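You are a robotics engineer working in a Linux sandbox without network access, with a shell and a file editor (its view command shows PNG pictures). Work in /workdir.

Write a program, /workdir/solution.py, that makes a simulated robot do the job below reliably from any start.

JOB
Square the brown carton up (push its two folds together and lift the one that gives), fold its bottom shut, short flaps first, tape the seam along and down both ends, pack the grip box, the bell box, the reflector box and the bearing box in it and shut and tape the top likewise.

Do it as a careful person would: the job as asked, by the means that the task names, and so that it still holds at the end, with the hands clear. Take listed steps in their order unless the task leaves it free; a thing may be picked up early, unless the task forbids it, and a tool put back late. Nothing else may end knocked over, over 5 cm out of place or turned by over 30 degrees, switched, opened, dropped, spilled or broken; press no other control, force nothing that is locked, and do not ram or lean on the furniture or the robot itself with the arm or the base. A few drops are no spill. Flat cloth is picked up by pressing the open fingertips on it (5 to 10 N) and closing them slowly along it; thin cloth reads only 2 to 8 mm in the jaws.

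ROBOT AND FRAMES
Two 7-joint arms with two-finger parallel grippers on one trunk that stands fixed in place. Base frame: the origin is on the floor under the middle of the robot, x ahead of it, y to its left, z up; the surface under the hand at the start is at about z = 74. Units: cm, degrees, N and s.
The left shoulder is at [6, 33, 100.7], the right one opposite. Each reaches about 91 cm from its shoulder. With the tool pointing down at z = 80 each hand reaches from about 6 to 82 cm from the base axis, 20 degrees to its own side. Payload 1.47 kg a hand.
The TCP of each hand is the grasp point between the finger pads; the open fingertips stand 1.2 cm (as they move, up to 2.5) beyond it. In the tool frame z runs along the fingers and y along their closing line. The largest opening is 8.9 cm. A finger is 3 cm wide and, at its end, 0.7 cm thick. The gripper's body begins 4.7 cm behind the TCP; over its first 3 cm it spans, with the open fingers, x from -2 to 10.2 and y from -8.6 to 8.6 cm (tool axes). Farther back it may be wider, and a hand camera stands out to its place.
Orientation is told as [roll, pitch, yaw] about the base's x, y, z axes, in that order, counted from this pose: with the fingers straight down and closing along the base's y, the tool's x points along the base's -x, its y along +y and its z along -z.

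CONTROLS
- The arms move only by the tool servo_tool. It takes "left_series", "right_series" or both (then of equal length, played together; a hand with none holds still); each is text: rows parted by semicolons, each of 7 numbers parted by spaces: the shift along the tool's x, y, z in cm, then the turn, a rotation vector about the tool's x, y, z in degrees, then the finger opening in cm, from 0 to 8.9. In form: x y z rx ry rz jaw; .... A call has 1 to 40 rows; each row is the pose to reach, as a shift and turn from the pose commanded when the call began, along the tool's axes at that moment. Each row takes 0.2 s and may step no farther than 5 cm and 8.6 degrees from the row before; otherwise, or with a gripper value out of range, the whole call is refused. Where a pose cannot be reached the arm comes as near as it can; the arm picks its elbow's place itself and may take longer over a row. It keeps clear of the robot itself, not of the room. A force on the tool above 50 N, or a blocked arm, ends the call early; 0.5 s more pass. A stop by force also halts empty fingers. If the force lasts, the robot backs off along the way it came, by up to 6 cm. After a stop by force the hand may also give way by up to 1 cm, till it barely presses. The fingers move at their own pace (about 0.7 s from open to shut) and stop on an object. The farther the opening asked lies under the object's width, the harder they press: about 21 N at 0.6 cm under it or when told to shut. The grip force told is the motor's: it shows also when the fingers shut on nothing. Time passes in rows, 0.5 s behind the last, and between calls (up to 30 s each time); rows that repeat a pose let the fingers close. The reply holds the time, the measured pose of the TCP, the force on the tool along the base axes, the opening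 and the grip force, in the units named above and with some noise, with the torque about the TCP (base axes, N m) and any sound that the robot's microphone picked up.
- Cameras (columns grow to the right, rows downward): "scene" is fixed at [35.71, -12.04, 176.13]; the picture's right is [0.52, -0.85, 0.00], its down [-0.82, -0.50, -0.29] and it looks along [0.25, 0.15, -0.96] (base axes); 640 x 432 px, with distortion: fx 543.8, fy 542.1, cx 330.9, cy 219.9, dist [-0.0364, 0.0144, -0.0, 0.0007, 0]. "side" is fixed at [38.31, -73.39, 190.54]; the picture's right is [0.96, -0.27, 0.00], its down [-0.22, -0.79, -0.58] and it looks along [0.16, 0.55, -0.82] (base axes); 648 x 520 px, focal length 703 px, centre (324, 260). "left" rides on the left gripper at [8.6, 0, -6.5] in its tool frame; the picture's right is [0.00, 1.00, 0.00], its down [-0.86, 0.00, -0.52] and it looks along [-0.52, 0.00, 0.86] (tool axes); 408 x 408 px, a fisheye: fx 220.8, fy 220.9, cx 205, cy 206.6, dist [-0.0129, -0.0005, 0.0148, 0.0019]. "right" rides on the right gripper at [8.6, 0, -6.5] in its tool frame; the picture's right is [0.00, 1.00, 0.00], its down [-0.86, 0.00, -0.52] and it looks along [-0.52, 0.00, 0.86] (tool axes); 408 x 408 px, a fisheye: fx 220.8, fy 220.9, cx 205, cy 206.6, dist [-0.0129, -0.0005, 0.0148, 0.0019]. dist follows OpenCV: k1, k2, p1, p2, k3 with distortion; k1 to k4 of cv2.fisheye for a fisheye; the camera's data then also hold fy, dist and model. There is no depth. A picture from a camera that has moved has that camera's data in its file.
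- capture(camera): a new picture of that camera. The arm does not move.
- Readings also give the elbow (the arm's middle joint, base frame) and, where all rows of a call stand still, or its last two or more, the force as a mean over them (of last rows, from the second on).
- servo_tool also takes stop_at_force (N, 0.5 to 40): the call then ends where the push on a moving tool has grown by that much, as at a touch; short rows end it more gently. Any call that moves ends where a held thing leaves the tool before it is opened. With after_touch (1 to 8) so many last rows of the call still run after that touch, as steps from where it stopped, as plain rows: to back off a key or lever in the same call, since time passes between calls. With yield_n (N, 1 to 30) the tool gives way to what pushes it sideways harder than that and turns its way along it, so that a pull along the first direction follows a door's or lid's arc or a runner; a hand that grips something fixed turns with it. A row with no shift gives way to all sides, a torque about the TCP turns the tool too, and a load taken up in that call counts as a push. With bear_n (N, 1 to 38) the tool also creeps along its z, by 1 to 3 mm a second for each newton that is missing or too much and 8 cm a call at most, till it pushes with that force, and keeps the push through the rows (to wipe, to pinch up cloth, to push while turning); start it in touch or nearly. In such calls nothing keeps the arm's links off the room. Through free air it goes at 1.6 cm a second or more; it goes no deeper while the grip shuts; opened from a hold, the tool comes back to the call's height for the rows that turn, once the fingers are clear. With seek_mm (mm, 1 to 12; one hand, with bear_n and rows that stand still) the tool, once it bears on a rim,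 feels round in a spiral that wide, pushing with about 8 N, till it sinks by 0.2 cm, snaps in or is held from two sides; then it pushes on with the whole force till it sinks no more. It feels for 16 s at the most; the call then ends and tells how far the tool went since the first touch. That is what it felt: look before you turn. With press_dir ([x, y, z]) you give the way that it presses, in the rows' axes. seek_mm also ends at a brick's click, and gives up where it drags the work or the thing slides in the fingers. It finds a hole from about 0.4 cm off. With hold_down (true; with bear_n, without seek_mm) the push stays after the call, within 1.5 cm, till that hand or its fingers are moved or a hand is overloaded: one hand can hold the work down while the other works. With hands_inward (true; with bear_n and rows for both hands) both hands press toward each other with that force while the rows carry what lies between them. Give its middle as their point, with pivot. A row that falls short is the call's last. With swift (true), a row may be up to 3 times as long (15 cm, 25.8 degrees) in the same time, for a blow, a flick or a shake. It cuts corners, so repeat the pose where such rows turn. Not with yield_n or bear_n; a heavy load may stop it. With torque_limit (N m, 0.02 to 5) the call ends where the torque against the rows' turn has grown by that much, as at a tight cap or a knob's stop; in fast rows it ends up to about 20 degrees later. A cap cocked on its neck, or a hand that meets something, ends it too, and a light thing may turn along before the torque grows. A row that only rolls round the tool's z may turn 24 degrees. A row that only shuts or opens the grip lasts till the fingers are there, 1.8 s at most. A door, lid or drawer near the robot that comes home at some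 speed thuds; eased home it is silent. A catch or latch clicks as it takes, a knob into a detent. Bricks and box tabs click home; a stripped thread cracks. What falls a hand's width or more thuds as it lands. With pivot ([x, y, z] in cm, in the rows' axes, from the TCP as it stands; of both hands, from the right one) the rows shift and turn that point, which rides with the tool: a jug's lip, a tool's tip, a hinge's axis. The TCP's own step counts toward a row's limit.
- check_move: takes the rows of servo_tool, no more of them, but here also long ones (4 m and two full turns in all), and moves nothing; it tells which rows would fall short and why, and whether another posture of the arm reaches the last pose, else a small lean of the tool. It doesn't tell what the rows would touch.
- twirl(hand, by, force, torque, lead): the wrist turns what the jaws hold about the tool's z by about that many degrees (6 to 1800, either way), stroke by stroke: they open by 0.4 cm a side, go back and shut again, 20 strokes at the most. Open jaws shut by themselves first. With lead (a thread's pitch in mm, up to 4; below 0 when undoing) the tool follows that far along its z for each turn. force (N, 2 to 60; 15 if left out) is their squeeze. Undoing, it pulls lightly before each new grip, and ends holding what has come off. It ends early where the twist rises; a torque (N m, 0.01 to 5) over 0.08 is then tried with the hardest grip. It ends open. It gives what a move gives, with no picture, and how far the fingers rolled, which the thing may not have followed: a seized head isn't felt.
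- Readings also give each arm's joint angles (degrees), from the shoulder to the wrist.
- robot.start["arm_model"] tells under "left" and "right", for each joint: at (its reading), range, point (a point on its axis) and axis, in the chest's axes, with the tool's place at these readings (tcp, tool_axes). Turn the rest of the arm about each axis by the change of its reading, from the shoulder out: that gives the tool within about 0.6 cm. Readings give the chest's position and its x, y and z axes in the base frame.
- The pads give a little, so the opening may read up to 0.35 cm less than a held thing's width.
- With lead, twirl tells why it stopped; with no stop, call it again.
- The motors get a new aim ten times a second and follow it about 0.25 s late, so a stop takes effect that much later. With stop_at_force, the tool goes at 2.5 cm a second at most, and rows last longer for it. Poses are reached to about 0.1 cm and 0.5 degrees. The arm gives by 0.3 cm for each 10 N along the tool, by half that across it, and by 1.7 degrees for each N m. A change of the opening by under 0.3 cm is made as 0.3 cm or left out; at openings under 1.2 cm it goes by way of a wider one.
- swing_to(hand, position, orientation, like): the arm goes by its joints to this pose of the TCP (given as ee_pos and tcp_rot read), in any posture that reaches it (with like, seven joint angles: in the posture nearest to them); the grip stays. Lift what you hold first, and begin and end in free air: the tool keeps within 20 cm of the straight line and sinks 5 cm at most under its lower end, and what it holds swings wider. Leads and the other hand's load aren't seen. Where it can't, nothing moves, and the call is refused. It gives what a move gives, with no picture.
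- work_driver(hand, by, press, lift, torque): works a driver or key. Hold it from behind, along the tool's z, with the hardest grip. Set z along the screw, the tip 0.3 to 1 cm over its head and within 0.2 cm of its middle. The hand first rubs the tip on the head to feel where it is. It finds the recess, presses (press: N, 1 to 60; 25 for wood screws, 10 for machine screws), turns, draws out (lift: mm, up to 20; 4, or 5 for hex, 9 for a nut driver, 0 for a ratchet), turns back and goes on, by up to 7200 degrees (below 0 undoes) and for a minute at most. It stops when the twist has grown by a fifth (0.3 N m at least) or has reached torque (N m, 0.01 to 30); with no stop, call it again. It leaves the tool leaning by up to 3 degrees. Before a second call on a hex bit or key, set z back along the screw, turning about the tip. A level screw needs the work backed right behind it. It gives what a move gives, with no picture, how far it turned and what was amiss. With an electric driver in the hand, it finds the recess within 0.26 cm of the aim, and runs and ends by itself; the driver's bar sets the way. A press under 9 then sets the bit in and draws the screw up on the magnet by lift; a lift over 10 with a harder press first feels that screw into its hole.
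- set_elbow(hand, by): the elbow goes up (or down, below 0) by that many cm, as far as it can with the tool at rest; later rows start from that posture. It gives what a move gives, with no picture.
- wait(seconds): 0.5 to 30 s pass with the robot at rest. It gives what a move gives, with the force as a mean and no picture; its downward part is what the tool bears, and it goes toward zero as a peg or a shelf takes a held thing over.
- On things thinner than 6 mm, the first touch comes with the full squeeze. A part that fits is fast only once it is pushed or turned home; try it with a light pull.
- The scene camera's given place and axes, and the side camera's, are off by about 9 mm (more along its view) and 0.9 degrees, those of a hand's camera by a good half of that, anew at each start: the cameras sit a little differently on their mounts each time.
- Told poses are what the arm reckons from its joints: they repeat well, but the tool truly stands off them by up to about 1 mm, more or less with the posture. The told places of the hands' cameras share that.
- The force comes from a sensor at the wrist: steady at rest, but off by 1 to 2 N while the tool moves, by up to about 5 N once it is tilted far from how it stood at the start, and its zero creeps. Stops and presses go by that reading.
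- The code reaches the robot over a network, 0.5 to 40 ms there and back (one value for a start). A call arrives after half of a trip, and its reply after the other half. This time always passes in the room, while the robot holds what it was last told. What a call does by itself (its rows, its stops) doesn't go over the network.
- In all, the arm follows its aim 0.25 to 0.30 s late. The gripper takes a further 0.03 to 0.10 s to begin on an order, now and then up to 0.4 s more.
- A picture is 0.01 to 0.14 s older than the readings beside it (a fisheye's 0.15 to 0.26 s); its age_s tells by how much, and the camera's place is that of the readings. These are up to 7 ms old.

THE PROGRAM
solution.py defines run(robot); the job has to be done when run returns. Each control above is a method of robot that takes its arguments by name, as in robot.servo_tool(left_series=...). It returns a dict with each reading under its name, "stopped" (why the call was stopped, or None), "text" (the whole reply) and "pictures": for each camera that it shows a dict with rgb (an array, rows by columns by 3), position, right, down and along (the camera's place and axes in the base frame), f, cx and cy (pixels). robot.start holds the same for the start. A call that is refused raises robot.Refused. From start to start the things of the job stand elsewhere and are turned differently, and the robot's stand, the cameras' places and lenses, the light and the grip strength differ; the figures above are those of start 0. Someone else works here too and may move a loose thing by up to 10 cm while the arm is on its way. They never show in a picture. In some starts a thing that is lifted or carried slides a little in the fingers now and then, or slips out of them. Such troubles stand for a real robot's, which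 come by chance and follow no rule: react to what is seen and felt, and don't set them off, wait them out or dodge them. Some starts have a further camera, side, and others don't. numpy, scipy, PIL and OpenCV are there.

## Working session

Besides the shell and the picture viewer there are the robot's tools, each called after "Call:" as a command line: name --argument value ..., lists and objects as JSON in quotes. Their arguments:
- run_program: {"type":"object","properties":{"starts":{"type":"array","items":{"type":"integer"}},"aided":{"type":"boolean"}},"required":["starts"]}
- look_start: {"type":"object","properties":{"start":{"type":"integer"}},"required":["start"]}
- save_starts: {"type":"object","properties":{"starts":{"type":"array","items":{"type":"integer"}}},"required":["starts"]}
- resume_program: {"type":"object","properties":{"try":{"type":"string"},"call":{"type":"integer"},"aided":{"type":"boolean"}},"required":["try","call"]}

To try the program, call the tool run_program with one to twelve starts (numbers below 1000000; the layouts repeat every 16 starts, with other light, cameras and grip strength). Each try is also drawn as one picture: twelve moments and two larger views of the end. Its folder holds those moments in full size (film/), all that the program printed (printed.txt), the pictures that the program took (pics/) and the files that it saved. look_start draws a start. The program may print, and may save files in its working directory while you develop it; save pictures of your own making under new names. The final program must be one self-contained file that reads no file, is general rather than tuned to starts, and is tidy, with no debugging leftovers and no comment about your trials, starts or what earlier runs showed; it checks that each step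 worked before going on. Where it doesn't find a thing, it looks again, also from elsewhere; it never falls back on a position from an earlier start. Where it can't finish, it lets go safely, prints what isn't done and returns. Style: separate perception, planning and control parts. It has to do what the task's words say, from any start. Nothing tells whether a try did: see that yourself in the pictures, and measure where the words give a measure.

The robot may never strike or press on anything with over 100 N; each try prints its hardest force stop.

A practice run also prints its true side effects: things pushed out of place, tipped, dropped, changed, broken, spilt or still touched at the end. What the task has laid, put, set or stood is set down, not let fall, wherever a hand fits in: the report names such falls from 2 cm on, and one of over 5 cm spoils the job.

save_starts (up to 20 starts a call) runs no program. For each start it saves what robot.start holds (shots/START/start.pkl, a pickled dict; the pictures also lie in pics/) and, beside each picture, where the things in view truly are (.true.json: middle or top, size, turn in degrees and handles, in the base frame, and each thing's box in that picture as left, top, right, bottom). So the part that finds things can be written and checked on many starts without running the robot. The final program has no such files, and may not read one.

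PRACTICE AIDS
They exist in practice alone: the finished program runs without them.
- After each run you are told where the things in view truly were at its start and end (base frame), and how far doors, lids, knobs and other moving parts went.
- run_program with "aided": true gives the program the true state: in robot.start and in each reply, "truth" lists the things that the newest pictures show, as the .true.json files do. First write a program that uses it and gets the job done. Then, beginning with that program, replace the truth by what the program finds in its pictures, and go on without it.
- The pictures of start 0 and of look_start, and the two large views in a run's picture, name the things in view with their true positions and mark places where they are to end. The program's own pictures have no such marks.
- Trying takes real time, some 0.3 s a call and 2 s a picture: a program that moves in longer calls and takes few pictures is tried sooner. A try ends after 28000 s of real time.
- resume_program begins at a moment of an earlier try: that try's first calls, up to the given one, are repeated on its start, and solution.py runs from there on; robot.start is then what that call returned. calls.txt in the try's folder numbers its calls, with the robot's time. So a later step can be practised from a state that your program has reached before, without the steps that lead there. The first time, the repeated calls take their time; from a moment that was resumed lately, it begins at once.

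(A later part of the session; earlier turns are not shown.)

View /tmp/m.png

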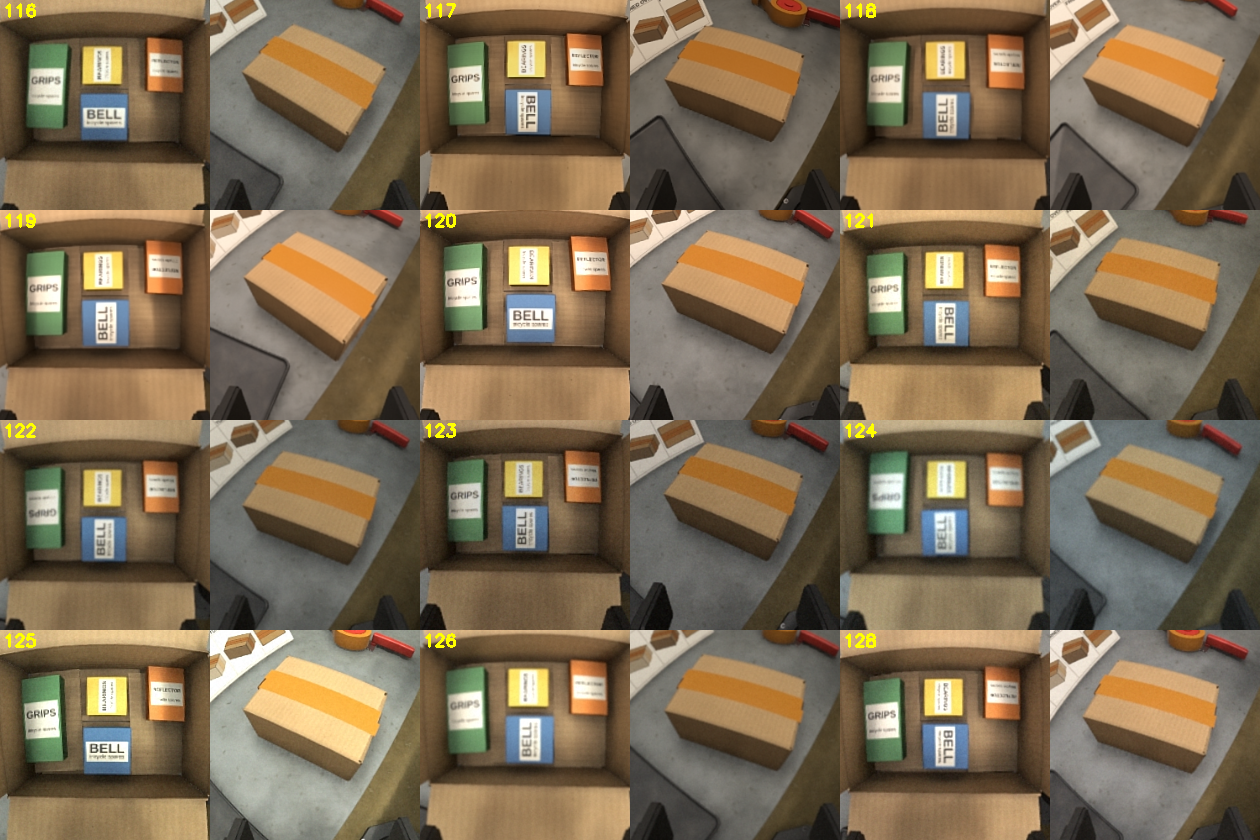

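View /workdir/runs/072_start122/film.png

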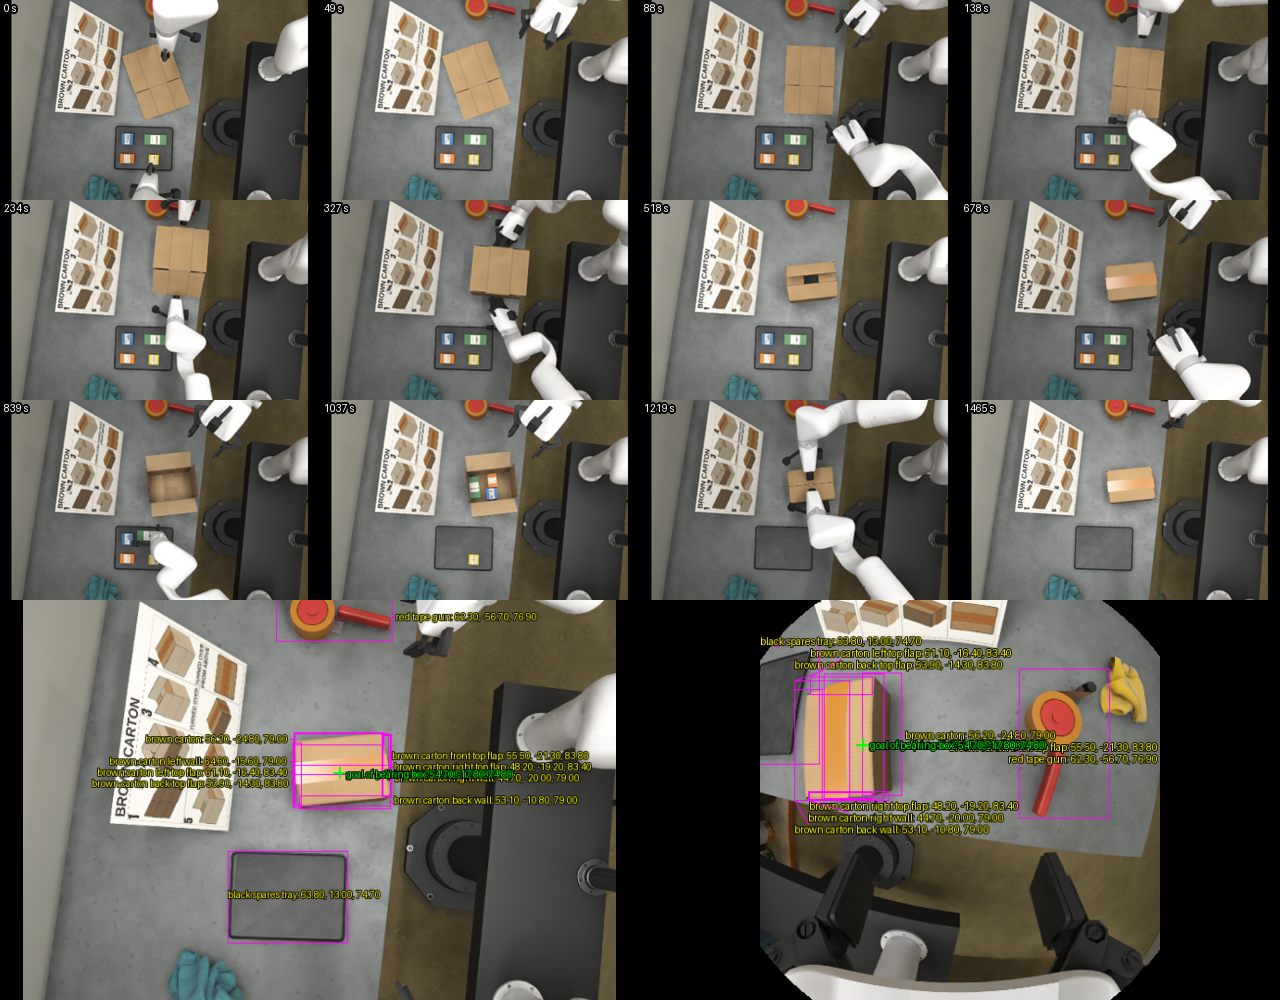

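```bash
cd /workdir && cmp solution.py dev/final_D.py && echo same && python -m py_compile solution.py && echo compiles && wc -l solution.py && grep -nE "DEV|open\(|truth|imwrite|\.save\(|pickle|np\.load" solution.py | head; grep -nE "^(import|from) " solution.py; grep -niE "#.*(start [0-9]|trial|earlier run|run [0-9])" solution.py | head; ls -d */ | head -20
```

```text
same
compiles
2446 solution.py
6:import contextlib
7:import itertools
8:import math
9:import re
10:from collections import namedtuple
12:import cv2
13:import numpy as np
14:from scipy.optimize import least_squares
15:from scipy.spatial.transform import Rotation
__pycache__/
dev/
pics/
runs/
shots/
start0/
```

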